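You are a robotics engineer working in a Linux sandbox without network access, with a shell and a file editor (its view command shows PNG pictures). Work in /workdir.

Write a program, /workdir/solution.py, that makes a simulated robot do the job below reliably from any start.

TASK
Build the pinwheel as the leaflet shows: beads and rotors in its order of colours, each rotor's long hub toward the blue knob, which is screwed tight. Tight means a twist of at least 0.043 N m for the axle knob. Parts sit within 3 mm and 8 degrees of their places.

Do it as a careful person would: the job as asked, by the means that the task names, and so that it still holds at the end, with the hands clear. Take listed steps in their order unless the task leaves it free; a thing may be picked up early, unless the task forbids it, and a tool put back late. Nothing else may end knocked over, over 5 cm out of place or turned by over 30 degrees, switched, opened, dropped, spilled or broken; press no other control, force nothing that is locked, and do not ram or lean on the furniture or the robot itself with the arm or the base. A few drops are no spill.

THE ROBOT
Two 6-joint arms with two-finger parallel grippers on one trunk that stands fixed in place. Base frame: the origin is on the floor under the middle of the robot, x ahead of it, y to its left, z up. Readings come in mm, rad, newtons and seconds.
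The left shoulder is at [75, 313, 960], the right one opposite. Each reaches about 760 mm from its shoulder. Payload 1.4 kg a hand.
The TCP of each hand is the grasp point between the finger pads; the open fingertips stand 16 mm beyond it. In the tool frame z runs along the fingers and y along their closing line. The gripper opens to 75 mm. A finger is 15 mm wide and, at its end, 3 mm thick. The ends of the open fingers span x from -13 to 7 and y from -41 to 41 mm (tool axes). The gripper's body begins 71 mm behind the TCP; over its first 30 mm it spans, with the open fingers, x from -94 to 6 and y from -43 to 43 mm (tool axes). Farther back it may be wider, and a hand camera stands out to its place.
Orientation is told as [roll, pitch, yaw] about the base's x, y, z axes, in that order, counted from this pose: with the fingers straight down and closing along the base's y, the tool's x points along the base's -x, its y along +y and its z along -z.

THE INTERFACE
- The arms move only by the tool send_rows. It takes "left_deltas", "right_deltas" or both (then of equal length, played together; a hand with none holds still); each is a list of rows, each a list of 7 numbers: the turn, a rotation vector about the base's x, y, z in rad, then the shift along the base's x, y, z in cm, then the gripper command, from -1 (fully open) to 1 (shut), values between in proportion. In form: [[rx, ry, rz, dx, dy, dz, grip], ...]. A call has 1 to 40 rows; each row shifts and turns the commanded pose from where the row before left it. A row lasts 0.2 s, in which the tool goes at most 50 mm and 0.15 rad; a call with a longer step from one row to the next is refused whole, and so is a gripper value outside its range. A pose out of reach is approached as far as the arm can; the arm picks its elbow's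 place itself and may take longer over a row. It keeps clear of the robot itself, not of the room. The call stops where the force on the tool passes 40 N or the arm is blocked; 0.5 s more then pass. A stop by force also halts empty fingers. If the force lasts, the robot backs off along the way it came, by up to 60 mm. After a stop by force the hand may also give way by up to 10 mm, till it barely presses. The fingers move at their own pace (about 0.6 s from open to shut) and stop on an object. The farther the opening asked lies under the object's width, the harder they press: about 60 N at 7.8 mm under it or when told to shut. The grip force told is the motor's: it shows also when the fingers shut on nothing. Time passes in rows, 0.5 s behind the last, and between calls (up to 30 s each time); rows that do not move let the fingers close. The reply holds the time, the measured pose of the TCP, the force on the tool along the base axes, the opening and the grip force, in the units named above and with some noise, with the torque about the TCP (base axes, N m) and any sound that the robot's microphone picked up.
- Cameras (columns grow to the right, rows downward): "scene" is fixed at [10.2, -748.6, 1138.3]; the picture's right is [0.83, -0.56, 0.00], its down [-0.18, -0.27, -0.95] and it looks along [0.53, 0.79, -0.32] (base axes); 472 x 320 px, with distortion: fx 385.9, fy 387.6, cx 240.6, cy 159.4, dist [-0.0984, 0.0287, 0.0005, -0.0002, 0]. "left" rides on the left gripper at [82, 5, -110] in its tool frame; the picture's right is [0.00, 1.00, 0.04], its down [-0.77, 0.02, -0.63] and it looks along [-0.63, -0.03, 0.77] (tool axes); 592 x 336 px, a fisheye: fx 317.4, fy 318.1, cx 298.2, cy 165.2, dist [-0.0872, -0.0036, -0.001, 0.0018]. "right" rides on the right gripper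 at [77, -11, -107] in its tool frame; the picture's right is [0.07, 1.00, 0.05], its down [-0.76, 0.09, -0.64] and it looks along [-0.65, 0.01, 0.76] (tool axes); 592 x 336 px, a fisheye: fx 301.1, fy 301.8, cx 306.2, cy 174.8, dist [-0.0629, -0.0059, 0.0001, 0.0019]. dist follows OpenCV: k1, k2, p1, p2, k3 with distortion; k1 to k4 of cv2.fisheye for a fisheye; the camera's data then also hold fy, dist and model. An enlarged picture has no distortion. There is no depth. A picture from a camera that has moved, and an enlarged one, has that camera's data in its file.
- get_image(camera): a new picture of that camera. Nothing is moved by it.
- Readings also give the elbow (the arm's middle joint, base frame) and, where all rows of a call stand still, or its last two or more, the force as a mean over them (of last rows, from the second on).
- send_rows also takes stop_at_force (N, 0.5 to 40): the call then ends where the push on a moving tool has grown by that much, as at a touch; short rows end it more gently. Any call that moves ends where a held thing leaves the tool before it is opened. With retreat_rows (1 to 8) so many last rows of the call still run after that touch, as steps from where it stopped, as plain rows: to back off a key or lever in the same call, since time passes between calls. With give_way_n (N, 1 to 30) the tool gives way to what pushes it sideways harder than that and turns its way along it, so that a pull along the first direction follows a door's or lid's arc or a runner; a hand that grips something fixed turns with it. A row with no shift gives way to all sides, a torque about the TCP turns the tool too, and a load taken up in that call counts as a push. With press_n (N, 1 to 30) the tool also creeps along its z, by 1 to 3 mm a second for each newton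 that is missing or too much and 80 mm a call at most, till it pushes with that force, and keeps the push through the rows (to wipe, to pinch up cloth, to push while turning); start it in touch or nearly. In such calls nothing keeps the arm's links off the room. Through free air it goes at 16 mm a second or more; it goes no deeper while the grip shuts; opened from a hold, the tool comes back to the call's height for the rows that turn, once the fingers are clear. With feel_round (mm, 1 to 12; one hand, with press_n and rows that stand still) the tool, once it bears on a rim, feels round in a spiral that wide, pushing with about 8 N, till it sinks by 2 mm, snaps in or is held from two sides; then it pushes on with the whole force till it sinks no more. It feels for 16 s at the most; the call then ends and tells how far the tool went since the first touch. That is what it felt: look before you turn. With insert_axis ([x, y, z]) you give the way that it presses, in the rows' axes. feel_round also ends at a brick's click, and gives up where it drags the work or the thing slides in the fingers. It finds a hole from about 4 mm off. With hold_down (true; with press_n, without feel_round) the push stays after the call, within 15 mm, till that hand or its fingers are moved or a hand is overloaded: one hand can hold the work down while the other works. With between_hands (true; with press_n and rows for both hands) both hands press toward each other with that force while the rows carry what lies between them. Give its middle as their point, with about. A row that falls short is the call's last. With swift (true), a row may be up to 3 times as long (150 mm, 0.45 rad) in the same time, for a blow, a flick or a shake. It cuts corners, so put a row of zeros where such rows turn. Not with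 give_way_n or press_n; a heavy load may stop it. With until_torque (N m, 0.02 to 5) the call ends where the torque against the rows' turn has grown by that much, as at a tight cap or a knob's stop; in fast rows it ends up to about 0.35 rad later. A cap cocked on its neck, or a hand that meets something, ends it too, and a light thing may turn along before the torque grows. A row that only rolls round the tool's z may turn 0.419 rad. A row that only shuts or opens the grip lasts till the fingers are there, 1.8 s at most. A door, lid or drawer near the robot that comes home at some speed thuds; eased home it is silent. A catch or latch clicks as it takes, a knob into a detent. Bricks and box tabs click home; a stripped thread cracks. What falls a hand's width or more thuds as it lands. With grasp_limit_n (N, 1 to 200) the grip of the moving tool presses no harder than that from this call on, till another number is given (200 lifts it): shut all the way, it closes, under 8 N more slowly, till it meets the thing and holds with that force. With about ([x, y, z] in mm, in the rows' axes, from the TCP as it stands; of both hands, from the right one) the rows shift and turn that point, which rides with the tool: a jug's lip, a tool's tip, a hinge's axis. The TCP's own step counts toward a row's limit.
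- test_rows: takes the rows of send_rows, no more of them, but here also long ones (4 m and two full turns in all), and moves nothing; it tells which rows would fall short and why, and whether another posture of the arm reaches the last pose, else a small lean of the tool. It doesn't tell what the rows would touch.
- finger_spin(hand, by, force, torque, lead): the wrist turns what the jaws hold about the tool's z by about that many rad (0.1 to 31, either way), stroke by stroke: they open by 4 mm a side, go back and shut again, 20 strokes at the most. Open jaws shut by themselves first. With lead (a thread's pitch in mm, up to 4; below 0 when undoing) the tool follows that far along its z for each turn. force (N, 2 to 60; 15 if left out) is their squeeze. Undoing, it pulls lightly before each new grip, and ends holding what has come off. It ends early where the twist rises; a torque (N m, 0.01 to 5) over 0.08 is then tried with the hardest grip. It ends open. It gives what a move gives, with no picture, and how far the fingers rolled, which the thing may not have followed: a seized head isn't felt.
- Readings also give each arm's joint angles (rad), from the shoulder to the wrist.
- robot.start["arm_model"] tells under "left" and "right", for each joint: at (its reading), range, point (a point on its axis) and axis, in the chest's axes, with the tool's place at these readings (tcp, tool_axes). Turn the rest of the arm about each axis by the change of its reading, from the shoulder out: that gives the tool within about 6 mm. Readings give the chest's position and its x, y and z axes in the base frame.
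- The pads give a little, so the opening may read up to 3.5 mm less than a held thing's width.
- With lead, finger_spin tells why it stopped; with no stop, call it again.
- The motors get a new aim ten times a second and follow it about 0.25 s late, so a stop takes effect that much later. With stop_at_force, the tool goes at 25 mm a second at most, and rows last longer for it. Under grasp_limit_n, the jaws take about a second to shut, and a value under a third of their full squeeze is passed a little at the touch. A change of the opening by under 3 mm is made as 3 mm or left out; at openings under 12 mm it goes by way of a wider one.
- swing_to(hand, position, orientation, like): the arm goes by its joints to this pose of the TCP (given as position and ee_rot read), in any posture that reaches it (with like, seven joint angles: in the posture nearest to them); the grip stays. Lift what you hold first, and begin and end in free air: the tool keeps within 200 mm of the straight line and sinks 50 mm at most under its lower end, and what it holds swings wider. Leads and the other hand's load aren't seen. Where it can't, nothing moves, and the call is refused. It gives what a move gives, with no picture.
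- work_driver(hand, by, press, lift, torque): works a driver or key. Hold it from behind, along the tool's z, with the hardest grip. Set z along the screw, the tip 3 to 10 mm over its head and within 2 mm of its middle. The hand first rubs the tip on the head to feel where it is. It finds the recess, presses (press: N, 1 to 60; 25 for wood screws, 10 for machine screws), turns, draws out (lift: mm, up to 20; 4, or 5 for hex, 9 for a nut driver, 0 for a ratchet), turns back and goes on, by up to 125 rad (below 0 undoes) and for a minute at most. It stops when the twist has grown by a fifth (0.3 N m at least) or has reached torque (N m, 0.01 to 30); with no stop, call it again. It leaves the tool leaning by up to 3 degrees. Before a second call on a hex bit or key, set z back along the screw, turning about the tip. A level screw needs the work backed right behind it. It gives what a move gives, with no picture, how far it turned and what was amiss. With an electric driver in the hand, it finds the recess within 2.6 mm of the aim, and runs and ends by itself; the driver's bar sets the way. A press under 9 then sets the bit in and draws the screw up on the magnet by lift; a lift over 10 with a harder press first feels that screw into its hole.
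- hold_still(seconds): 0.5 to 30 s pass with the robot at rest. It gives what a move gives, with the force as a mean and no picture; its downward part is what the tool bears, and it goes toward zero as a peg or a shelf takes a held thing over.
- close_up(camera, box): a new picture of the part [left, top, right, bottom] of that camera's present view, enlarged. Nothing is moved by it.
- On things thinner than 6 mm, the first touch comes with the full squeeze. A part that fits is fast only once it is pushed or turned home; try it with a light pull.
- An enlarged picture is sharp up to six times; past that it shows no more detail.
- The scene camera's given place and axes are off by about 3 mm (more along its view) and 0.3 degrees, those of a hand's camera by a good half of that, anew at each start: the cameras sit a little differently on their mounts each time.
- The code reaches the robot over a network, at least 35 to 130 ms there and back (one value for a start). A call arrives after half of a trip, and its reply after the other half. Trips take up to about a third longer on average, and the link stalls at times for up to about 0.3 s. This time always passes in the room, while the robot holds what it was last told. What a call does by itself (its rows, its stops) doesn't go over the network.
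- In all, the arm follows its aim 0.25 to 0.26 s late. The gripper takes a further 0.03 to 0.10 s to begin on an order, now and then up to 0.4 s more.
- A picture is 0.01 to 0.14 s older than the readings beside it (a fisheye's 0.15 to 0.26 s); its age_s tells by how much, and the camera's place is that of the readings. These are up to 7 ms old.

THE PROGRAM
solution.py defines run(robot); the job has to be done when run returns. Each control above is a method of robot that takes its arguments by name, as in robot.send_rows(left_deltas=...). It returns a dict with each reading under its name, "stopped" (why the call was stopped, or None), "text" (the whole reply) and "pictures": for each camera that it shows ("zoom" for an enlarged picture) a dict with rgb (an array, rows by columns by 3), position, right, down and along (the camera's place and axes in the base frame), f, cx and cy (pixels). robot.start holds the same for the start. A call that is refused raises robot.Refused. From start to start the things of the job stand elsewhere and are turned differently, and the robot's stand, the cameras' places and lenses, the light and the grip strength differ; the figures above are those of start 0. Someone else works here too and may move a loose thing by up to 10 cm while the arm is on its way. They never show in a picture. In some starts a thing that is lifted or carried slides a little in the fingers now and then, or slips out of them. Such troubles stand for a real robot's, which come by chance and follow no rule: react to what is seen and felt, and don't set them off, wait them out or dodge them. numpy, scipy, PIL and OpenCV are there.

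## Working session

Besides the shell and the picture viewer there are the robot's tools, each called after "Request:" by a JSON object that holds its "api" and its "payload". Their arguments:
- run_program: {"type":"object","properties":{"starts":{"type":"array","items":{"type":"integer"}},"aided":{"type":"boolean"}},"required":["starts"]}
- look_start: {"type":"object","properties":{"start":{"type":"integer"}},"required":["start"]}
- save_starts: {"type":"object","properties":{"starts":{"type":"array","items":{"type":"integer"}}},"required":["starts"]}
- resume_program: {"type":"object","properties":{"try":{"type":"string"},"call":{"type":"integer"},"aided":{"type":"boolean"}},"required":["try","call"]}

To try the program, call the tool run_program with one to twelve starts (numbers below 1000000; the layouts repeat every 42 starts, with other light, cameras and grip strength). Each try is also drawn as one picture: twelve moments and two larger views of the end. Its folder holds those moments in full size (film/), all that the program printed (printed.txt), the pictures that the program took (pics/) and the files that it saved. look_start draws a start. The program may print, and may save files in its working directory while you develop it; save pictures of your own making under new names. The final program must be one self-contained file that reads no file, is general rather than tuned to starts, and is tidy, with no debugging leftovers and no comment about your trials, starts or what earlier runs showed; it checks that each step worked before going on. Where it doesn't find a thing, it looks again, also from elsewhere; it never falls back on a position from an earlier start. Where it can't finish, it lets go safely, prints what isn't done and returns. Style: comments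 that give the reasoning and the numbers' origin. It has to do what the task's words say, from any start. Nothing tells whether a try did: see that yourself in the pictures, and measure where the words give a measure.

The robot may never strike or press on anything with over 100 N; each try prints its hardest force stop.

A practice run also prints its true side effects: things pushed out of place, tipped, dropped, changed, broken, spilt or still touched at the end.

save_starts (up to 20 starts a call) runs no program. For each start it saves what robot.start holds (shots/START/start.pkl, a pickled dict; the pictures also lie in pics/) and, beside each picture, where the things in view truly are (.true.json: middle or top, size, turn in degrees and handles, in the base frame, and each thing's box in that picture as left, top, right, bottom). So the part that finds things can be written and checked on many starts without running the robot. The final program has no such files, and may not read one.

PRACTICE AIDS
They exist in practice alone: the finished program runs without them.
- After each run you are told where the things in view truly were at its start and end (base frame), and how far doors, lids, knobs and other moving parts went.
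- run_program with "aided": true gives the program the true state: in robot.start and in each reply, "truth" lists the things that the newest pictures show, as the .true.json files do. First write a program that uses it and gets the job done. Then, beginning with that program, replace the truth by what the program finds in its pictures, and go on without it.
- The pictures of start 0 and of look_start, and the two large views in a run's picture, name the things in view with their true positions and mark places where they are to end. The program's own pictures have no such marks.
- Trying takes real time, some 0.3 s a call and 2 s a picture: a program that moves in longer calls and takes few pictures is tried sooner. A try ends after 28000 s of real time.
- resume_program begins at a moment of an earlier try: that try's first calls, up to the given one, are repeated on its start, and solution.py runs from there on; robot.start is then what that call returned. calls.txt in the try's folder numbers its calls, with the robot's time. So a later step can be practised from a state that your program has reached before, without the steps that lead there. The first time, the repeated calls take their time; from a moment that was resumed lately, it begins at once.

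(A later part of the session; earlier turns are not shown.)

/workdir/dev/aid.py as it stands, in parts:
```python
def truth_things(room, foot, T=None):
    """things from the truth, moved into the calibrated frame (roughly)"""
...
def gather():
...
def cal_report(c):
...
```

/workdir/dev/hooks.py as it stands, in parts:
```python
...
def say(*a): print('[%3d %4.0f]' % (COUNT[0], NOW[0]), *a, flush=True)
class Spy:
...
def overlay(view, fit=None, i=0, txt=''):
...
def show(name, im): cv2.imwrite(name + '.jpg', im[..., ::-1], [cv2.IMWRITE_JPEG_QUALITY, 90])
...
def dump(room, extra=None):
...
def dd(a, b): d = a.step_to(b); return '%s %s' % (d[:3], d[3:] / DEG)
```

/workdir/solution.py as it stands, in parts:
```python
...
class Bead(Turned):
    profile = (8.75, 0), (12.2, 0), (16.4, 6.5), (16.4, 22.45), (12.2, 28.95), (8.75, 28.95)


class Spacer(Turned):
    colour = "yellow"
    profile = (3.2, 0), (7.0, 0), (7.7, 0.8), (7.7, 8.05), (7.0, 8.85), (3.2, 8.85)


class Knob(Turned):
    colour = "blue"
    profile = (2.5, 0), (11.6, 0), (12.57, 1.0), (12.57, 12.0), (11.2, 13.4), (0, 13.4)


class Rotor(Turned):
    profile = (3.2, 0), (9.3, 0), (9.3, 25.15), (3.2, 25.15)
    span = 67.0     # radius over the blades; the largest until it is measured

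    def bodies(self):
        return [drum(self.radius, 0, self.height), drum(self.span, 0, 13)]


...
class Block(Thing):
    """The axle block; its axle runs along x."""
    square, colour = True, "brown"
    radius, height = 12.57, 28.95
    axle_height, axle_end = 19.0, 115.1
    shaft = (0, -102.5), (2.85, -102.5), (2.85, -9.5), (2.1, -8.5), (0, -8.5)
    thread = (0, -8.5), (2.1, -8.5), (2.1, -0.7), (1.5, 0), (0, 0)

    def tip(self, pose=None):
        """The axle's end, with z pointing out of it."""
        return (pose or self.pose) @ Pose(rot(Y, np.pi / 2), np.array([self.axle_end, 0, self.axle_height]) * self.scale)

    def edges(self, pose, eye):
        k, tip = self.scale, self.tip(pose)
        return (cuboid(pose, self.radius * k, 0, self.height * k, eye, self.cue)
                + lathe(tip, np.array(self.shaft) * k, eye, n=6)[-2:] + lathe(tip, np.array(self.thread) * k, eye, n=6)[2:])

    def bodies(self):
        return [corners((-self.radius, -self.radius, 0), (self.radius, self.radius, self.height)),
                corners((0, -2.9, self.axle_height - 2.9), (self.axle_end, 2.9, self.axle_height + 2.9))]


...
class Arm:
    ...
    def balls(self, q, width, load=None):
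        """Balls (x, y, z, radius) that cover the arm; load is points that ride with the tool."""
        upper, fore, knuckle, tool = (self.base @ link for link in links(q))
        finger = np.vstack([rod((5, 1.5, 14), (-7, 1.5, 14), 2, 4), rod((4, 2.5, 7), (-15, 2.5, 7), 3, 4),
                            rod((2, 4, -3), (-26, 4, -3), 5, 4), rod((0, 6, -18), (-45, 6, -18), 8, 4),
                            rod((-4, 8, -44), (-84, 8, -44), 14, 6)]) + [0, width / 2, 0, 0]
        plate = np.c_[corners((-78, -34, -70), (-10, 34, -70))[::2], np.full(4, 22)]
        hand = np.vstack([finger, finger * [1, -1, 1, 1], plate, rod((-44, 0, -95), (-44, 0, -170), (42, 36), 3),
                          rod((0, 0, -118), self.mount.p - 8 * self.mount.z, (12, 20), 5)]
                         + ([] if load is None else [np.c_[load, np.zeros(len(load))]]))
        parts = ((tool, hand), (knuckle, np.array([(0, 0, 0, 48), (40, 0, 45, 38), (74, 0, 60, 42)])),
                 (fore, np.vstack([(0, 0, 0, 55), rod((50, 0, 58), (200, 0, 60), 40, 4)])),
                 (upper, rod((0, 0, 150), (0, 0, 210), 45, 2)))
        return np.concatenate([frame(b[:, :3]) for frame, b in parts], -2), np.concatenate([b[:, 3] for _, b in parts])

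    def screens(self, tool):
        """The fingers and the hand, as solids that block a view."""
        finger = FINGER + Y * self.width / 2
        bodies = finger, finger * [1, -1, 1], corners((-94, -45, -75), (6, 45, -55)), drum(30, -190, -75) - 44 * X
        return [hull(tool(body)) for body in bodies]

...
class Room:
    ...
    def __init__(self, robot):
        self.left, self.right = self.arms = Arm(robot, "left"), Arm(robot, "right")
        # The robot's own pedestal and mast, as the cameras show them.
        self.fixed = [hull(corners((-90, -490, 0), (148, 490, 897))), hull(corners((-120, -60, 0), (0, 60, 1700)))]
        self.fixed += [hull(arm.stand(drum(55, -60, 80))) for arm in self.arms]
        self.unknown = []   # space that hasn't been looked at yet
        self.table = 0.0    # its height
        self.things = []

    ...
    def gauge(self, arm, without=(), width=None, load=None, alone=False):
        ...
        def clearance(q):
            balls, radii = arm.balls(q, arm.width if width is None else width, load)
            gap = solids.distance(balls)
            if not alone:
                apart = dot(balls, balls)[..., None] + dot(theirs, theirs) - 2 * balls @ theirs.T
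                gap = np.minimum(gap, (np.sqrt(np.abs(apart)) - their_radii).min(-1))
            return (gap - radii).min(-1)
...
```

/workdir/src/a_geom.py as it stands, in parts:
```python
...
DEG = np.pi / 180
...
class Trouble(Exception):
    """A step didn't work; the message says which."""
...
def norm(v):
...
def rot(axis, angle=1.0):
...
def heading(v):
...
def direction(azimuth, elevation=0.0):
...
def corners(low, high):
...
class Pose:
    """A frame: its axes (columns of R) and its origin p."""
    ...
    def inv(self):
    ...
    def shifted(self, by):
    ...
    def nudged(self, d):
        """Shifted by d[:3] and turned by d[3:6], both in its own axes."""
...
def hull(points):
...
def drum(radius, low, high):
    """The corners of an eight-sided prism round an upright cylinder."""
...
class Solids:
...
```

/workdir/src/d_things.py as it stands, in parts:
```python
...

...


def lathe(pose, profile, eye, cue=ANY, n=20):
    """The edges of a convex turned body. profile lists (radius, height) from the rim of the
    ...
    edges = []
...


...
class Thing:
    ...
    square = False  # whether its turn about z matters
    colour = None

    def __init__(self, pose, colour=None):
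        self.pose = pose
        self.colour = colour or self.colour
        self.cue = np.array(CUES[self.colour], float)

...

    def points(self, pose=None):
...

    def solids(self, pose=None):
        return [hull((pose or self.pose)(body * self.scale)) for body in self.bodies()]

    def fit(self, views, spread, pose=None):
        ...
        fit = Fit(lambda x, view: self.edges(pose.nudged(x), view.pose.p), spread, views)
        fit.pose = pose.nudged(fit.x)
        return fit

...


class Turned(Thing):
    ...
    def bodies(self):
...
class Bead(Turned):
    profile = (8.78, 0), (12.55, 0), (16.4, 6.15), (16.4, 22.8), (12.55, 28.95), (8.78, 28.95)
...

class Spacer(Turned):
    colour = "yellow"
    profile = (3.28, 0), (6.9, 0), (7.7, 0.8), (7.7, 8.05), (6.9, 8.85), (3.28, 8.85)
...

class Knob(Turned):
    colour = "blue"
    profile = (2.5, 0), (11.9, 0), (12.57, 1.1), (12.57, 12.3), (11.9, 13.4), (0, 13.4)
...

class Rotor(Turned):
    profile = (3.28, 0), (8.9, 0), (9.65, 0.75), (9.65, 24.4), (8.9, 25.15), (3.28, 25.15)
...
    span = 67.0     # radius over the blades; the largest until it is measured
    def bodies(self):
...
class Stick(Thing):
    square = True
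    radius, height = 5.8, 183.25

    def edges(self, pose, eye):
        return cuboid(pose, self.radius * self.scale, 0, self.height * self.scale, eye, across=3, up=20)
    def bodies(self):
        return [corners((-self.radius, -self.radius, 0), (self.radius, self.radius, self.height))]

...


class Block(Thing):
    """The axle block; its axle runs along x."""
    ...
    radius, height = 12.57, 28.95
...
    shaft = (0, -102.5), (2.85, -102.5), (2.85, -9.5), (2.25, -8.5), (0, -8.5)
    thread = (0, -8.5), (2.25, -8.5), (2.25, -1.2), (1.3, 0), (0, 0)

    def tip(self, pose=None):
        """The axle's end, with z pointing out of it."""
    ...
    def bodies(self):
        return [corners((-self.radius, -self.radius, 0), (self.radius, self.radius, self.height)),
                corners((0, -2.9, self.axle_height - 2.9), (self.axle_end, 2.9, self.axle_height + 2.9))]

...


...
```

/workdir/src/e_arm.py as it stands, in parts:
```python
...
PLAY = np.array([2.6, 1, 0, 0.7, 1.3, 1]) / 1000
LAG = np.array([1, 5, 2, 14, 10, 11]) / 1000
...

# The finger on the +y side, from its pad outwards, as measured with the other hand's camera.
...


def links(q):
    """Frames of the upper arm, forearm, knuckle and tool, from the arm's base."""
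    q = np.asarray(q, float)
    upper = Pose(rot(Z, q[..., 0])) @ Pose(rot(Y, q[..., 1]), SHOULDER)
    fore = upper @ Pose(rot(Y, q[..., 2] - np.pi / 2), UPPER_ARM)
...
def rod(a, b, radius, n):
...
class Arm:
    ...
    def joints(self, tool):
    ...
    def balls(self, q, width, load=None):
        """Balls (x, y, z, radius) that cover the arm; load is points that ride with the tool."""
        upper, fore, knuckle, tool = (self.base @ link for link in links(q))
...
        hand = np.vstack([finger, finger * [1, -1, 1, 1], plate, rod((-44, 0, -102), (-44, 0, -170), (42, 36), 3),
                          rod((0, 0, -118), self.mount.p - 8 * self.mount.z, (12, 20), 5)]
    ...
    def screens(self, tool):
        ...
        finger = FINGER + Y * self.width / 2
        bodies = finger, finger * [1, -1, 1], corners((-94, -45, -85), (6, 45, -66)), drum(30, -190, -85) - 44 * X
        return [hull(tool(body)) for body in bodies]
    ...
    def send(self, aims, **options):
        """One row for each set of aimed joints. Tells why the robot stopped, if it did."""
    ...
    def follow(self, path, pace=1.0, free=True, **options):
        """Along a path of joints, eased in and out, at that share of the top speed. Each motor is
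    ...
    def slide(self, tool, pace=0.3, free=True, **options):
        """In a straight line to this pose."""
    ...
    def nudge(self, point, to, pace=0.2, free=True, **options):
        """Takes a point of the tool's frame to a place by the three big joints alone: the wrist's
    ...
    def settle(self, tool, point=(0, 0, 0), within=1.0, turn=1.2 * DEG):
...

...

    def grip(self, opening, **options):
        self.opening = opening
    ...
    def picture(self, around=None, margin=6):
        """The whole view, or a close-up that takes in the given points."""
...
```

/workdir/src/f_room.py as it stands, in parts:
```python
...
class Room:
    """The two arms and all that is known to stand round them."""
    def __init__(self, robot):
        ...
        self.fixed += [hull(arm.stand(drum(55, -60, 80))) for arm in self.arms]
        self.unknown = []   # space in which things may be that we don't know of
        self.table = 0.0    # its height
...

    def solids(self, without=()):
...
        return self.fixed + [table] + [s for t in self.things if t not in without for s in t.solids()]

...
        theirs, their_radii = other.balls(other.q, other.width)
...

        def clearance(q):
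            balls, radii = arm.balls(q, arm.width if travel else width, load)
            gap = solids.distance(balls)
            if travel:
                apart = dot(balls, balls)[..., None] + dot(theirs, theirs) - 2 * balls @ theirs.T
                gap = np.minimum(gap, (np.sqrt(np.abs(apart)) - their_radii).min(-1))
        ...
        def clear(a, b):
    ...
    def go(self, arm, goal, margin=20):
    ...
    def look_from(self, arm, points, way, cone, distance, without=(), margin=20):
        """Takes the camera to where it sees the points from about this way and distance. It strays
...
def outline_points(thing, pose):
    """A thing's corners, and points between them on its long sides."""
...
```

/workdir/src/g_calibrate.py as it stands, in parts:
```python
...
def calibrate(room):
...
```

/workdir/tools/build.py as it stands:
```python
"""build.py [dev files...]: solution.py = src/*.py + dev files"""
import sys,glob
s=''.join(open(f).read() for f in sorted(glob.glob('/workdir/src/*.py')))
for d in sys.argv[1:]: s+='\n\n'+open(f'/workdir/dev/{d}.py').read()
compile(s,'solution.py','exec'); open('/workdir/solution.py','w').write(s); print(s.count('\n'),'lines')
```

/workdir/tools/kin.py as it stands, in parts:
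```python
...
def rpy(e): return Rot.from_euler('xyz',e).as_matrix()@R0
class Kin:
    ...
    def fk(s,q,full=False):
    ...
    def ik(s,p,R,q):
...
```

View /workdir/v/a.png

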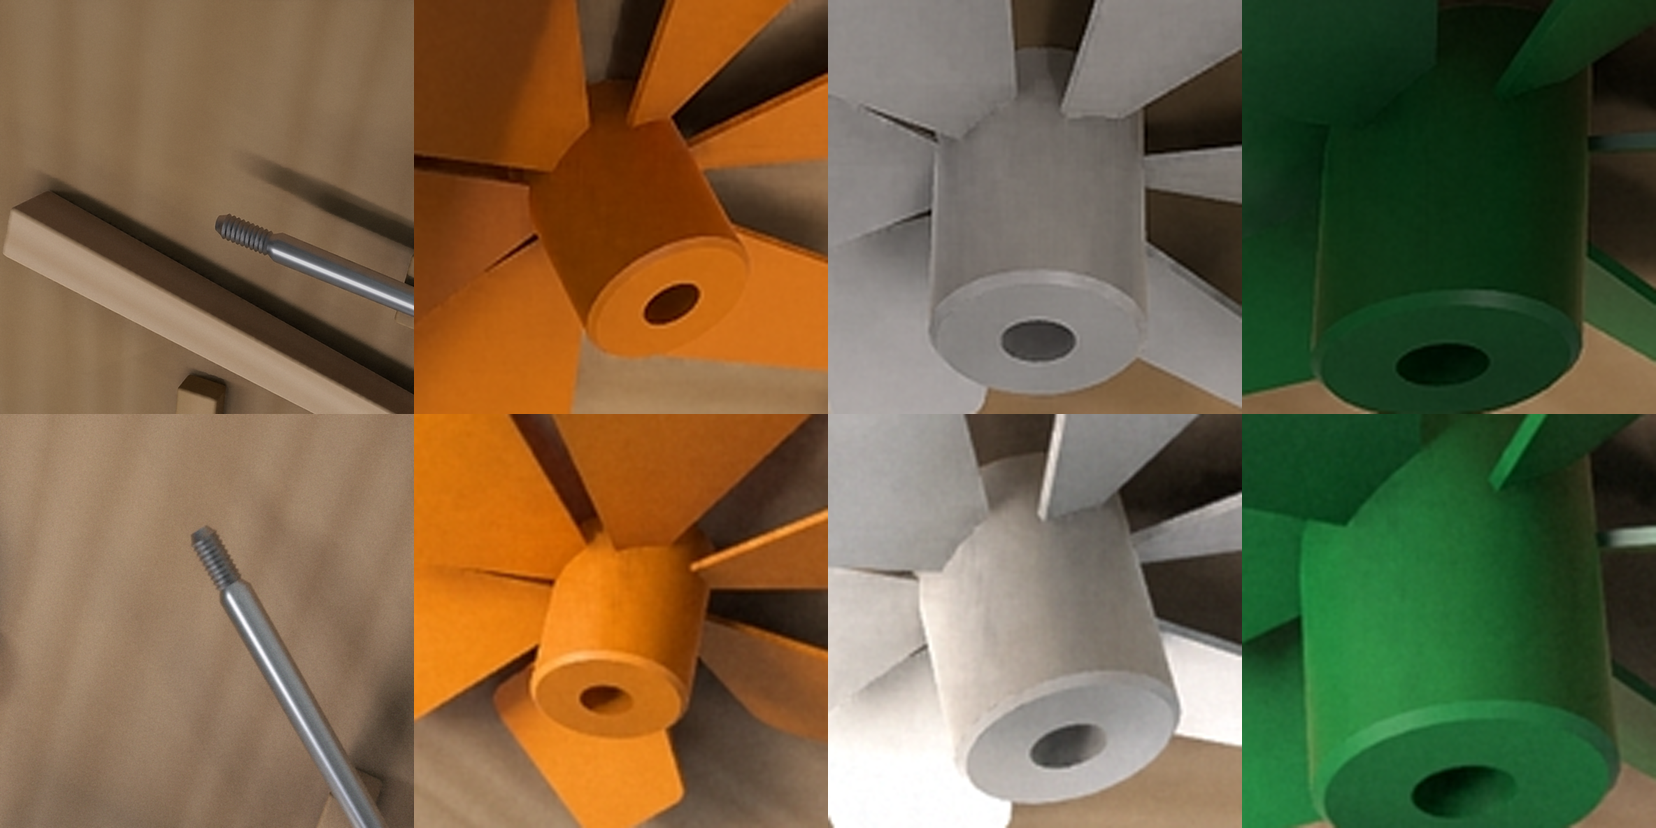

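```bash
cd /workdir && python3 - <<'E'
p='/workdir/src/d_things.py'; s=open(p).read()
s=s.replace("(8.75, 0), (12.2, 0), (16.4, 6.5), (16.4, 22.45), (12.2, 28.95), (8.75, 28.95)","(8.78, 0), (12.55, 0), (16.4, 6.15), (16.4, 22.8), (12.55, 28.95), (8.78, 28.95)\n    grip_height = 7.0")
s=s.replace("(3.2, 0), (7.0, 0), (7.7, 0.8), (7.7, 8.05), (7.0, 8.85), (3.2, 8.85)","(3.28, 0), (6.9, 0), (7.7, 0.8), (7.7, 8.05), (6.9, 8.85), (3.28, 8.85)\n    grip_height = 1.2")
s=s.replace("(2.5, 0), (11.6, 0), (12.57, 1.0), (12.57, 12.0), (11.2, 13.4), (0, 13.4)","(2.5, 0), (11.9, 0), (12.57, 1.1), (12.57, 12.3), (11.9, 13.4), (0, 13.4)\n    grip_height = 2.5")
s=s.replace("(3.2, 0), (9.3, 0), (9.3, 25.15), (3.2, 25.15)","(3.28, 0), (8.9, 0), (9.65, 0.75), (9.65, 24.4), (8.9, 25.15), (3.28, 25.15)\n    grip_height = 13.5  # just over the blades' roots")
s=s.replace("axle_height, axle_end = 19.0, 115.1","axle_height, axle_end, grip_height = 18.6, 115.0, 7.0")
s=s.replace("(2.1, -8.5)","(2.25, -8.5)").replace("(2.1, -0.7), (1.5, 0)","(2.25, -1.2), (1.3, 0)")
s=s.replace('''        fit.pose = pose.nudged(fit.x)
        return fit
''','''        fit.pose = pose.nudged(fit.x)
        return fit

    def grips(self):
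        """Poses of the tool in its frame, and what speaks against each. The fingers come from its
        top, leaning about their closing line, and end grip_height over its bottom."""
        x = 5 * np.sin(LEANS)
        height = self.grip_height + (6 - abs(x)) * abs(np.sin(LEANS))
        grips = Pose(rot(Y, np.pi - LEANS), np.outer(height, Z)) @ Pose(p=-np.outer(x, X) - 16 * Z)
        return grips, LEANS ** 2
''')
s=s.replace('''def lathe(''','''# How far the tool may lean in a grip at the table: one way the fingers' heels come down to it,
# the other way the camera.
LEANS = np.array([-32, -26, -20, -14, -7, 0, 10, 20, 28, 35, 41, 46]) * DEG


def lathe(''',1)
s=s.replace('''(self.radius, self.radius, self.height))]


class Block''','''(self.radius, self.radius, self.height))]

    def grips(self):
        """Across its x side, with the camera toward either end; the fingers stop short of its far side."""
        lean, end, height = (a.ravel() for a in np.meshgrid(LEANS, (0, np.pi), (55, 85, 115, 150)))
        across = Pose(rot(Y, np.pi / 2) @ rot(Z, end), np.outer(height, Z) + np.outer(6 * abs(np.sin(lean)) - 5.3, X))
        return across @ Pose(rot(Y, np.pi - lean)) @ Pose(p=-16 * Z), lean ** 2 + abs(height - 85) / 100


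class Block''')
s=s.replace('''self.axle_height + 2.9))]
''','''self.axle_height + 2.9))]

    def grips(self):
        """By the two sides that run along the axle."""
        grips, costs = super().grips()
        twice = np.tile(np.arange(len(costs)), 2)
        return Pose(rot(Z, np.repeat([0, np.pi], len(costs)))) @ grips[twice], costs[twice]
''')
open(p,'w').write(s)

p='/workdir/src/e_arm.py'; s=open(p).read()
a=s.index('FINGER = '); b=s.index('\n\n\ndef links')
s=s[:a]+'''FINGER = np.array([(6.5, 0, 16), (-6, 0, 16), (6.5, 3, 16), (-6, 3, 16), (6.5, 22, -49), (6.5, 0, -66), (6.5, 22, -66),
                   (-75, 0, -52), (-75, 22, -52), (-92, 0, -66), (-92, 22, -66)])'''+s[b:]
a=s.index('        finger = np.vstack([rod'); b=s.index('        hand = np.vstack')
s=s[:a]+'''        finger = np.vstack([rod((4.5, 1.7, 14), (-5, 1.7, 14), 2, 4), rod((3.5, 2.7, 7), (-10, 2.7, 7), 3, 4),
                            rod((2, 4.5, -3), (-17, 4.5, -3), 5, 3), rod((0, 7, -18), (-29, 7, -18), 8, 3),
                            rod((-2, 11, -36), (-44, 11, -36), 12, 3), rod((-4, 14, -60), (-82, 14, -60), 15, 5)])
        finger[:, 1] += width / 2
        plate = np.c_[corners((-76, -36, -80), (-12, 36, -80))[::2], np.full(4, 22)]
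        plate = np.vstack([plate, rod((-80, 0, -80), (-8, 0, -80), 17, 2)])
'''+s[b:]
s=s.replace("rod((-44, 0, -95), (-44, 0, -170), (42, 36), 3)","rod((-44, 0, -102), (-44, 0, -170), (42, 36), 3)")
s=s.replace("corners((-94, -45, -75), (6, 45, -55)), drum(30, -190, -75)","corners((-94, -45, -85), (6, 45, -66)), drum(30, -190, -85)")
s=s.replace('''LAG = np.array([1, 5, 2, 14, 10, 11]) / 1000
''','''LAG = np.array([1, 5, 2, 14, 10, 11]) / 1000
STIFFNESS = np.array([80, 80, 80, 10, 10, 10])  # N m per rad between aim and motor, from the force readings
''')
s=s.replace('''    def grip(self''','''    def lean(self, tool, point, force):
        """Aims each motor beyond this pose by what it takes to put that force on the point. Just
        aiming deeper would fold the soft wrist instead."""
        q = self.joints(tool)
        moved = self.tool(q + 1e-4 * np.eye(7, 6, -1))(point)
        torque = (moved[1:] - moved[0]) / 1e-4 @ force / 1000
        aim = q - (self.q - self.read) + torque / STIFFNESS + LAG * np.tanh(torque / (LAG * STIFFNESS)) + self.bias
        return self.send(np.linspace(self.aim, aim, int(np.abs(aim - self.aim).sum() / 0.04) + 3)[1:])

    def grip(self''')
open(p,'w').write(s)

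p='/workdir/src/f_room.py'; s=open(p).read()
a=s.index('    def solids(self'); b=s.index('        def clearance(q)')
s=s[:a]+'''    def solids(self, without=()):
        # The table is put a little low, so that fingertips right over it still count as clear.
        table = hull(corners((150, -2000, -50), (2000, 2000, self.table - 7)))
        return self.fixed + [table] + [s for t in self.things if t not in without for s in t.solids()]

    def gauge(self, arm, without=(), width=None):
        """A function that tells how clear the arm is at given joints. With a width, it is for
        close work with the fingers that far apart; without, it is for travel as things are now,
        and also minds the load, the other arm and the space kept free for the unknown."""
        travel, other = width is None, self.other(arm)
        solids = Solids(self.solids((arm.held, *without)) + (self.unknown if travel else []))
        theirs, their_radii = other.balls(other.q, other.width)
        load = outline_points(arm.held, arm.grasp) if travel and arm.held else None

'''+s[b:]
s=s.replace("arm.width if width is None else width, load)","arm.width if travel else width, load)").replace("            if not alone:\n","            if travel:\n")
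s=s.replace("# space that hasn't been looked at yet","# space in which things may be that we don't know of")
open(p,'w').write(s)
E
cat > /tmp/t.py <<'E'
exec(open('/workdir/tools/cal2.py').read().split("if __name__")[0])
am,ca,cp,L=pickle.load(open('/workdir/runs/008_start0/log.pkl','rb'))
st={'arm_model':am,'chest axes':ca,'chest position':cp}
for h in('left','right'):
    k=Kin(st,h); A=np.array([l[1][h] for l in L]); Q=np.array([k.ik(np.array(l[2][h+'_position']),rpy(l[2][h+'_ee_rot']),l[1][h])[0] for l in L]); T=[]
    for l,q in zip(L,Q):
        p,R,P,Ax=k.fk(q,True); T.append(np.cross(Ax,p-P)@np.array(l[2][h+'_wrist_force'])/1000+Ax@np.array(l[2][h+'_moment']))
    T=np.array(T)
    for j in range(5): i=slice(1+56*j,57+56*j); print(h,j+1,np.polyfit((A-Q)[i,j],T[i,j],1),np.corrcoef((A-Q)[i,j],T[i,j])[0,1].round(2),T[i,j].min().round(2),T[i,j].max().round(2))
E
python3 /tmp/t.py
cat > src/h_handle.py <<'E'


# ---------------------------------------------------------------- picking and putting

HOVER = 45      # height from which a thing is looked at last and taken; over all that lies round it
MARGIN = 5.5    # between each open finger and the thing


def width_of(thing):
    return 2 * thing.radius * thing.scale


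def spins(thing):
    """The turns about its z after which a thing fits its place as before."""
    count = 1 if isinstance(thing, Block) else 4 if thing.square else 36
    return Pose(rot(Z, np.arange(count) * 2 * np.pi / count))


def strain(room, arm, thing, grips, turns, places, without=()):
    """For each grip and turn, how hard it is for the arm to hold the thing at all the places:
    near the end of a joint's range, stretched out or close to something. Infinite if it can't."""
    clearance = room.gauge(arm, (thing, *without), width_of(thing) + 2 * MARGIN)
    q = np.array([arm.joints(place @ turns[None] @ grips[:, None]) for place in places])
    leeway = arm.leeway(q).min(0)
    cost = np.where(leeway > 0.06, 0.08 / np.abs(leeway) + 3 * np.clip(1.1 - q[..., 2].min(0), 0, 1), np.inf)
    for at in q:
        fine = np.isfinite(cost)
        if fine.any():
            gap = clearance(at[fine])
            cost[fine] += np.where(gap > 0.5, 4 / np.abs(gap), np.inf)
    return cost


def pick_strain(room, arm, thing, grips, pose):
    turns = Pose()[None] if thing.square else spins(thing)
    cost = strain(room, arm, thing, grips, turns, [pose, pose.shifted(HOVER * Z)])
    return cost.min(1), pose @ turns[cost.argmin(1)]


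def lying_poses(thing):
    """The stick's two ends are alike, so either may count as its bottom."""
    if isinstance(thing, Stick):
        pose = max((thing.pose @ turn for turn in spins(thing)), key=lambda p: p.x[2])
        return [pose, pose @ Pose(rot(X, np.pi), thing.height * thing.scale * Z)]
    return [thing.pose]


def ways_to_take(room, thing, places, arms=None):
    """(cost, arm, grip, the thing's pose as that grip wants it), for grips with which the arm can
    both take the thing and hold it at the places; the best first."""
    grips, dislike = thing.grips()
    ways = []
    for arm in arms or room.arms:
        there = strain(room, arm, thing, grips, spins(thing), places).min(1)
        for pose in lying_poses(thing):
            here, poses = pick_strain(room, arm, thing, grips, pose)
            ways += [(cost, arm, grips[i], poses[i]) for i, cost in enumerate(dislike + here + there) if np.isfinite(cost)]
    return sorted(ways, key=lambda way: way[0])


def look_at(room, arm, thing, spread, least=0.6):
    """A close-up of the thing from where the camera is; corrects its pose if it is seen there."""
    view = room.picture(arm, thing.focus(), [thing], 6 + 5 * max(spread[:3]))
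    fit = thing.fit([view], spread)
    if fit.share > least:
        thing.pose = fit.pose
    return fit.share > least


def pick(room, arm, thing, grip, pose):
    thing.pose = pose
    arm.opening = 60
    room.go(arm, arm.joints((thing.pose @ grip).shifted(HOVER * Z)))
    if not look_at(room, arm, thing, thing.lying_spread):
        raise Trouble(f"the {thing} isn't where it was")
    tool = thing.pose @ grip
    arm.grip(width_of(thing) + 2 * MARGIN)
    arm.slide(tool.shifted(25 * Z))
    arm.settle(tool.shifted(25 * Z), 16 * Z, 1.5)
    arm.slide(tool, 0.2, False)
    for _ in range(2):
        if norm(arm.pose(16 * Z) - tool(16 * Z)) > 1.2:
            arm.nudge(16 * Z, tool(16 * Z), free=False)
    arm.grip(0, grasp_limit_n=40)
    # The jaws have centred it.
    arm.grasp = arm.pose.inv() @ thing.pose
    arm.grasp = arm.grasp.shifted(-Y * (arm.grasp @ grip).p[1])
    arm.held = thing
    arm.slide(tool.shifted(HOVER * Z), free=False)


def check_grasp(room, arm):
    thing = arm.held
    if abs(arm.width + 1 - width_of(thing)) > 3:
        raise Trouble(f"the {thing} isn't in the fingers")
    if look_at(room, arm, thing, thing.held_spread, 0.5):
        arm.grasp = arm.pose.inv() @ thing.pose


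def let_go(arm, back=35):
    arm.grip(arm.width + 2 * MARGIN)
    arm.held = None
    arm.slide(arm.pose.nudged([0, 0, -back, 0, 0, 0]), free=False)
E
python3 - <<'E'
p='/workdir/src/d_things.py'; s=open(p).read()
s=s.replace('''    colour = None

    def __init__''','''    colour = None
    # How far it may be off its believed pose, in its own axes: where it lies, and in the fingers.
    lying_spread, held_spread = (2.5, 2.5, 0.7, 0.005, 0.005, 0), (2, 1, 2, 0.02, 0.08, 0)

    def __init__''')
s=s.replace('''    def solids(self''','''    def focus(self):
        """What a close-up of it has to take in."""
        return self.pose(self.bodies()[0] * self.scale)

    def solids(self''')
s=s.replace('''    radius, height = 5.8, 183.25
''','''    radius, height = 5.8, 183.25
    lying_spread, held_spread = (2, 2, 2.5, 0.015, 0.02, 0.01), (3, 2, 2, 0.015, 0.04, 0.02)
''')
s=s.replace('''    shaft = (0''','''    lying_spread, held_spread = (2.5, 2.5, 0.7, 0.005, 0.015, 0.02), (2, 1, 2, 0.02, 0.05, 0.02)
    shaft = (0''')
s=s.replace('''    def tip(self''','''    def focus(self):
        return self.points()

    def tip(self''')
open(p,'w').write(s)
E
cat > dev/e2.py <<'E'
def setup(robot):
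    robot = Spy(robot); room = Room(robot); DRAW[0] = False
    c = calibrate(room); cal_report(c); DRAW[0] = True
    for arm, s in ((room.left, 1), (room.right, -1)): room.picture(arm)
    gather(); room.things += truth_things(room, c.foot)
    for t in room.things:
        if isinstance(t, Box) and 'leaflet' in t.name:
            t.bodies = lambda: [np.array([(x, y, z) for x in (-210, 210) for y, z in ((-97, 0), (97, 0), (30, 265), (45, 265))]) / Thing.scale]
    room.unknown = [hull(corners((150, -2000, 0), (2000, 2000, room.table + 30)))]
    return robot, room, c.foot
def of(room, k): return [t for t in room.things if isinstance(t, k)]
def observe(room, arm, target, points, views, spread=(1.5, 1.5, 1.5, .02, .02, .02)):
    other = room.other(arm); thing = arm.held
    v = room.picture(other, points, [thing, target]); base = v.screens
    v.screens = base + thing.solids()
    f = target.fit([v], [1.5, 1.5, 1.5, .004, .004, .004]); v.pose = target.pose @ f.pose.inv() @ v.pose
    v.screens = base + target.solids(); views.append(v)
    g = thing.fit(views, np.array(spread) * [1, 1, 1, 1, 1, thing.square])
    show('o%04d' % v.n, overlay(v, [f, g], -1, '%d' % v.n))
    say('  obs tgt', dd(target.pose, f.pose), round(f.share, 2), 'held', dd(thing.pose, g.pose), np.round(g.shares, 2) * 100)
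    return g
def run(robot):
    room = None
    try:
        robot, room, foot = setup(robot); stick = of(room, Stick)[0]
        mouth = foot.pose; places = [mouth.shifted(25 * Z), mouth.shifted(-22 * Z)]
        ways = ways_to_take(room, stick, places); say([(round(w[0], 1), w[1].side, w[2].p, w[2].z) for w in ways[:3]])
        _, arm, grip, pose = ways[0]; other = room.other(arm)
        pick(room, arm, stick, grip, pose); g0 = arm.grasp; check_grasp(room, arm); say('picked', arm.width, dd(g0, arm.grasp))
        cost = strain(room, arm, stick, arm.grasp.inv()[None], spins(stick), places)[0]; say(cost); goal = mouth @ spins(stick)[cost.argmin()]
        T = lambda h: goal.shifted(h * goal.z) @ arm.grasp.inv()
        room.go(arm, arm.joints(T(25))); arm.slide(T(7)); arm.settle(T(7), arm.grasp.p); say('over', (arm.q / DEG).round(), dd(goal, stick.pose))
        g0 = arm.grasp; check_grasp(room, arm); say('grasp', dd(g0, arm.grasp))
        pts = mouth(corners((-10, -10, 0.5), (10, 10, 35))); views = []; back = heading(other.stand.p - mouth.p)
        for az in (-45, 45):
            room.look_from(other, pts, direction(back + az * DEG, 30 * DEG), 0.2, 190, [stick, foot])
            g = observe(room, arm, foot, mouth(corners((-45, -45, 0), (45, 45, 50))), views)
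        arm.grasp = arm.pose.inv() @ g.pose
        arm.settle(T(3), arm.grasp.p, 0.6); say('settled', dd(goal, stick.pose))
        def rep(tag):
            say(tag, dd(goal, stick.pose), 'F', arm.force, 'defl', (arm.aim - arm.read) * 1000)
            g = observe(room, arm, foot, mouth(corners((-45, -45, 0), (45, 45, 50))), [])
        rep('at')
        arm.nudge(arm.grasp.p, goal.p - 7 * Z, free=False); rep('down')
        if stick.pose.p[2] > goal.p[2] - 3:
            t = np.arange(1, 41); path = goal.p - 7 * Z + direction(t * 0.8) * (3 * np.minimum(t / 36, (40 - t) / 4))[:, None]
            arm.follow(arm.joints(T(0).shifted(path - goal.p)), 0.04, False); rep('wiggled')
        if stick.pose.p[2] < goal.p[2] - 2:
            for F in (2, 4, 6, 9, 12, 15, 18):
                arm.lean(T(stick.pose.p[2] - goal.p[2]), arm.pose.inv()(goal.p), -F * Z); say('lean', F, dd(goal, stick.pose), 'F', arm.force)
            for F in (8, 0, -3, 0):
                arm.lean(T(stick.pose.p[2] - goal.p[2]), arm.pose.inv()(goal.p), -F * Z); say('lean', F, dd(goal, stick.pose), 'F', arm.force)
            let_go(arm)
    except Exception: traceback.print_exc()
    if room: dump(room)
E
python3 tools/build.py hooks aid e2
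```

```text
left 1 [-32.37  -0.02] -0.16 -0.68 0.59
left 2 [-57.76   0.03] -0.49 -1.01 1.0
left 3 [58.88  0.28] 0.18 -1.5 2.14
left 4 [-17.23   0.08] -0.23 -1.39 1.21
left 5 [-4.09  0.01] -0.45 -0.2 0.14
right 1 [46.81 -0.11] 0.21 -1.0 0.63
right 2 [-164.91   -0.16] -0.8 -1.0 1.34
right 3 [ 4.66 -0.02] 0.02 -1.0 1.26
right 4 [-5.14 -0.07] -0.18 -0.49 0.52
right 5 [-9.17 -0.08] -0.35 -0.53 0.38
1343 lines
```

Request:
{"api": "run_program", "payload": {"starts": [1,3], "aided": true}}

```text
start 1: the program ran to its end; ended at 142 s after 60 calls; force stops 0; side effects: none; picture: runs/012_start1/film.png
truly, at the start (base frame, mm): pinwheel foot middle [411.0, -30.0, 757.0], turned -44.0 degrees; square stick middle [382.0, 133.0, 757.0], turned 93.0 degrees; axle block middle [382.0, 176.0, 762.0], turned -76.0 degrees; pinwheel rotor middle [527.0, -226.0, 760.0], turned 8.0 degrees; large bead middle [407.0, 261.0, 761.0], turned -143.0 degrees; pinwheel rotor middle [446.0, -392.0, 760.0], turned -55.0 degrees; large bead middle [283.0, 374.0, 756.0], turned 47.0 degrees; pinwheel rotor middle [361.0, -264.0, 760.0], turned -94.0 degrees; large bead middle [277.0, 292.0, 761.0], turned 120.0 degrees; axle spacer middle [209.0, 195.0, 746.0], turned 92.0 degrees; axle spacer middle [350.0, 224.0, 751.0], turned 178.0 degrees; axle knob middle [514.0, -351.0, 754.0], turned -178.0 degrees; stick parts tray middle [369.0, 200.0, 752.0], turned -76.0 degrees; rotor tray middle [486.0, -308.0, 749.0], turned -79.0 degrees; pinwheel leaflet middle [713.0, 53.0, 874.0], turned -73.0 degrees
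truly, at the end (base frame, mm): pinwheel foot middle [411.0, -30.0, 757.0], turned -44.0 degrees; square stick middle [382.0, 133.0, 757.0], turned 93.0 degrees; axle block middle [382.0, 176.0, 762.0], turned -76.0 degrees; pinwheel rotor middle [527.0, -226.0, 760.0], turned 8.0 degrees; large bead middle [407.0, 261.0, 761.0], turned -143.0 degrees; pinwheel rotor middle [446.0, -392.0, 760.0], turned -55.0 degrees; large bead middle [283.0, 374.0, 756.0], turned 47.0 degrees; pinwheel rotor middle [361.0, -264.0, 760.0], turned -94.0 degrees; large bead middle [277.0, 292.0, 761.0], turned 120.0 degrees; axle spacer middle [209.0, 195.0, 746.0], turned 92.0 degrees; axle spacer middle [350.0, 224.0, 751.0], turned 178.0 degrees; axle knob middle [514.0, -351.0, 754.0], turned -178.0 degrees; stick parts tray middle [369.0, 200.0, 752.0], turned -76.0 degrees; rotor tray middle [486.0, -308.0, 749.0], turned -79.0 degrees
[ 58  141] cal n 26 rms [1.1 1.3 0.8 0.5 0.6 0.7] max 3.7 scale 1.0238 foot [404.5 -27.8 775.8]
Traceback (most recent call last):
  File "solution.py", line 1315, in run
    ways = ways_to_take(room, stick, places); say([(round(w[0], 1), w[1].side, w[2].p, w[2].z) for w in ways[:3]])
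  File "solution.py", line 1142, in ways_to_take
    there = strain(room, arm, thing, grips, spins(thing), places).min(1)
            ~~~~~~^^^^^^^^^^^^^^^^^^^^^^^^^^^^^^^^^^^^^^^^^^^^^^^
  File "solution.py", line 1111, in strain
    q = np.array([arm.joints(place @ turns[None] @ grips[:, None]) for place in places])
                  ~~~~~~~~~~^^^^^^^^^^^^^^^^^^^^^^^^^^^^^^^^^^^^^^
  File "solution.py", line 674, in joints
    return joints_for(self.base.inv() @ tool)
  File "solution.py", line 614, in joints_for
    wrist = Pose(rot(Z, -yaw)) @ wrist
                 ~~~^^^^^^^^^
  File "solution.py", line 38, in rot
    return cv2.Rodrigues(vector)[0] if vector.ndim == 1 else Rotation.from_rotvec(vector).as_matrix()
                                                             ~~~~~~~~~~~~~~~~~~~~^^^^^^^^
  File "scipy/spatial/transform/_rotation.pyx", line 1280, in scipy.spatial.transform._rotation.Rotation.from_rotvec
ValueError: Expected `rot_vec` to have shape (3,) or (N, 3), got (96, 4, 3)

start 3: the program ran to its end; ended at 158 s after 60 calls; force stops 0; side effects: none; picture: runs/012_start3/film.png
truly, at the start (base frame, mm): pinwheel foot middle [527.0, -79.0, 762.0], turned -138.0 degrees; square stick middle [484.0, 90.0, 765.0], turned -75.0 degrees; axle block middle [452.0, 151.0, 768.0], turned -109.0 degrees; pinwheel rotor middle [591.0, -259.0, 764.0], turned -129.0 degrees; large bead middle [580.0, 345.0, 761.0], turned 14.0 degrees; pinwheel rotor middle [509.0, -399.0, 764.0], turned -56.0 degrees; large bead middle [445.0, 261.0, 766.0], turned 139.0 degrees; pinwheel rotor middle [451.0, -252.0, 764.0], turned 21.0 degrees; large bead middle [359.0, 352.0, 761.0], turned 72.0 degrees; axle spacer middle [336.0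, 220.0, 756.0], turned -6.0 degrees; axle spacer middle [369.0, 117.0, 756.0], turned 68.0 degrees; axle knob middle [594.0, -391.0, 758.0], turned -38.0 degrees; stick parts tray middle [452.0, 178.0, 757.0], turned -70.0 degrees; rotor tray middle [555.0, -328.0, 754.0], turned -80.0 degrees
truly, at the end (base frame, mm): pinwheel foot middle [527.0, -79.0, 762.0], turned -138.0 degrees; square stick middle [484.0, 90.0, 765.0], turned -75.0 degrees; axle block middle [452.0, 151.0, 768.0], turned -109.0 degrees; pinwheel rotor middle [591.0, -259.0, 764.0], turned -129.0 degrees; large bead middle [580.0, 345.0, 761.0], turned 14.0 degrees; pinwheel rotor middle [509.0, -399.0, 764.0], turned -56.0 degrees; large bead middle [445.0, 261.0, 766.0], turned 139.0 degrees; pinwheel rotor middle [451.0, -252.0, 764.0], turned 21.0 degrees; large bead middle [359.0, 352.0, 761.0], turned 72.0 degrees; axle spacer middle [336.0, 220.0, 756.0], turned -6.0 degrees; axle spacer middle [369.0, 117.0, 756.0], turned 68.0 degrees; axle knob middle [594.0, -391.0, 758.0], turned -38.0 degrees; stick parts tray middle [452.0, 178.0, 757.0], turned -70.0 degrees; rotor tray middle [555.0, -328.0, 754.0], turned -80.0 degrees
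[ 58  157] cal n 25 rms [1.  1.1 0.7 0.4 0.7 1.1] max 4.3 scale 0.9787 foot [523.8 -77.8 777.6]
Traceback (most recent call last):
  File "solution.py", line 1315, in run
    ways = ways_to_take(room, stick, places); say([(round(w[0], 1), w[1].side, w[2].p, w[2].z) for w in ways[:3]])
  File "solution.py", line 1142, in ways_to_take
    there = strain(room, arm, thing, grips, spins(thing), places).min(1)
            ~~~~~~^^^^^^^^^^^^^^^^^^^^^^^^^^^^^^^^^^^^^^^^^^^^^^^
  File "solution.py", line 1111, in strain
    q = np.array([arm.joints(place @ turns[None] @ grips[:, None]) for place in places])
                  ~~~~~~~~~~^^^^^^^^^^^^^^^^^^^^^^^^^^^^^^^^^^^^^^
  File "solution.py", line 674, in joints
    return joints_for(self.base.inv() @ tool)
  File "solution.py", line 614, in joints_for
    wrist = Pose(rot(Z, -yaw)) @ wrist
                 ~~~^^^^^^^^^
  File "solution.py", line 38, in rot
    return cv2.Rodrigues(vector)[0] if vector.ndim == 1 else Rotation.from_rotvec(vector).as_matrix()
                                                             ~~~~~~~~~~~~~~~~~~~~^^^^^^^^
  File "scipy/spatial/transform/_rotation.pyx", line 1280, in scipy.spatial.transform._rotation.Rotation.from_rotvec
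ValueError: Expected `rot_vec` to have shape (3,) or (N, 3), got (96, 4, 3)
```

```bash
cd /workdir && ls -la . src dev tools && wc -l src/* dev/* tools/*
```

```text
.:
total 112
drwxr-xr-x 10 agent agent  4096 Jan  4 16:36 .
drwxr-xr-x 22 root  root   4096 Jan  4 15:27 ..
drwxr-xr-x  2 agent agent  4096 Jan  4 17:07 dev
drwxr-xr-x  2 agent agent  4096 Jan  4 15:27 pics
drwxr-xr-x 21 agent agent  4096 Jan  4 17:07 runs
drwxr-xr-x 22 agent agent  4096 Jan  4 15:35 shots
-rw-r--r--  1 agent agent 66158 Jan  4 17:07 solution.py
drwxr-xr-x  2 agent agent  4096 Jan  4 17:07 src
drwxr-xr-x  3 agent agent  4096 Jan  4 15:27 start0
drwxr-xr-x  2 agent agent  4096 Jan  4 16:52 tools
drwxr-xr-x  2 agent agent  4096 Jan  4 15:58 v

dev:
total 28
drwxr-xr-x  2 agent agent 4096 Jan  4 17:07 .
drwxr-xr-x 10 agent agent 4096 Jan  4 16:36 ..
-rw-r--r--  1 agent agent 2402 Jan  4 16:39 aid.py
-rw-r--r--  1 agent agent  718 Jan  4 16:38 e0.py
-rw-r--r--  1 agent agent 2424 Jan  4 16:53 e1.py
-rw-r--r--  1 agent agent 3811 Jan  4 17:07 e2.py
-rw-r--r--  1 agent agent 2963 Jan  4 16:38 hooks.py

src:
total 84
drwxr-xr-x  2 agent agent  4096 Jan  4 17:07 .
drwxr-xr-x 10 agent agent  4096 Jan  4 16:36 ..
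-rw-r--r--  1 agent agent  4897 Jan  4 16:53 a_geom.py
-rw-r--r--  1 agent agent  4241 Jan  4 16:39 b_view.py
-rw-r--r--  1 agent agent  7078 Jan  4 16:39 c_fit.py
-rw-r--r--  1 agent agent  9243 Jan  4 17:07 d_things.py
-rw-r--r--  1 agent agent 13153 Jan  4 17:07 e_arm.py
-rw-r--r--  1 agent agent  7394 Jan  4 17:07 f_room.py
-rw-r--r--  1 agent agent  6809 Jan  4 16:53 g_calibrate.py
-rw-r--r--  1 agent agent  4161 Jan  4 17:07 h_handle.py

tools:
total 64
drwxr-xr-x  2 agent agent 4096 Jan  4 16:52 .
drwxr-xr-x 10 agent agent 4096 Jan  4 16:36 ..
-rw-r--r--  1 agent agent  330 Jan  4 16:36 build.py
-rw-r--r--  1 agent agent 2489 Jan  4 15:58 cal1.py
-rw-r--r--  1 agent agent 2443 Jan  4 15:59 cal2.py
-rw-r--r--  1 agent agent 1791 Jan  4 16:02 cal3.py
-rw-r--r--  1 agent agent  494 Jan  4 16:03 cal4.py
-rw-r--r--  1 agent agent 1534 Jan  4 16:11 cal5.py
-rw-r--r--  1 agent agent  719 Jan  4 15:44 cam.py
-rw-r--r--  1 agent agent  634 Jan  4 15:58 dbg.py
-rw-r--r--  1 agent agent 1410 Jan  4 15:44 kin.py
-rw-r--r--  1 agent agent 1260 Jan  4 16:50 lib.py
-rw-r--r--  1 agent agent  744 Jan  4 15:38 mont.py
-rw-r--r--  1 agent agent  690 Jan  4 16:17 plot.py
-rw-r--r--  1 agent agent 2827 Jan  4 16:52 sel.py
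-rw-r--r--  1 agent agent  262 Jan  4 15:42 truth.py
  151 src/a_geom.py
   82 src/b_view.py
  134 src/c_fit.py
  210 src/d_things.py
  242 src/e_arm.py
  137 src/f_room.py
  132 src/g_calibrate.py
  103 src/h_handle.py
   41 dev/aid.py
   12 dev/e0.py
   35 dev/e1.py
   55 dev/e2.py
   50 dev/hooks.py
    5 tools/build.py
   36 tools/cal1.py
   40 tools/cal2.py
   27 tools/cal3.py
    9 tools/cal4.py
   19 tools/cal5.py
   15 tools/cam.py
   11 tools/dbg.py
   32 tools/kin.py
   22 tools/lib.py
   15 tools/mont.py
   11 tools/plot.py
   45 tools/sel.py
    7 tools/truth.py
 1678 total
```

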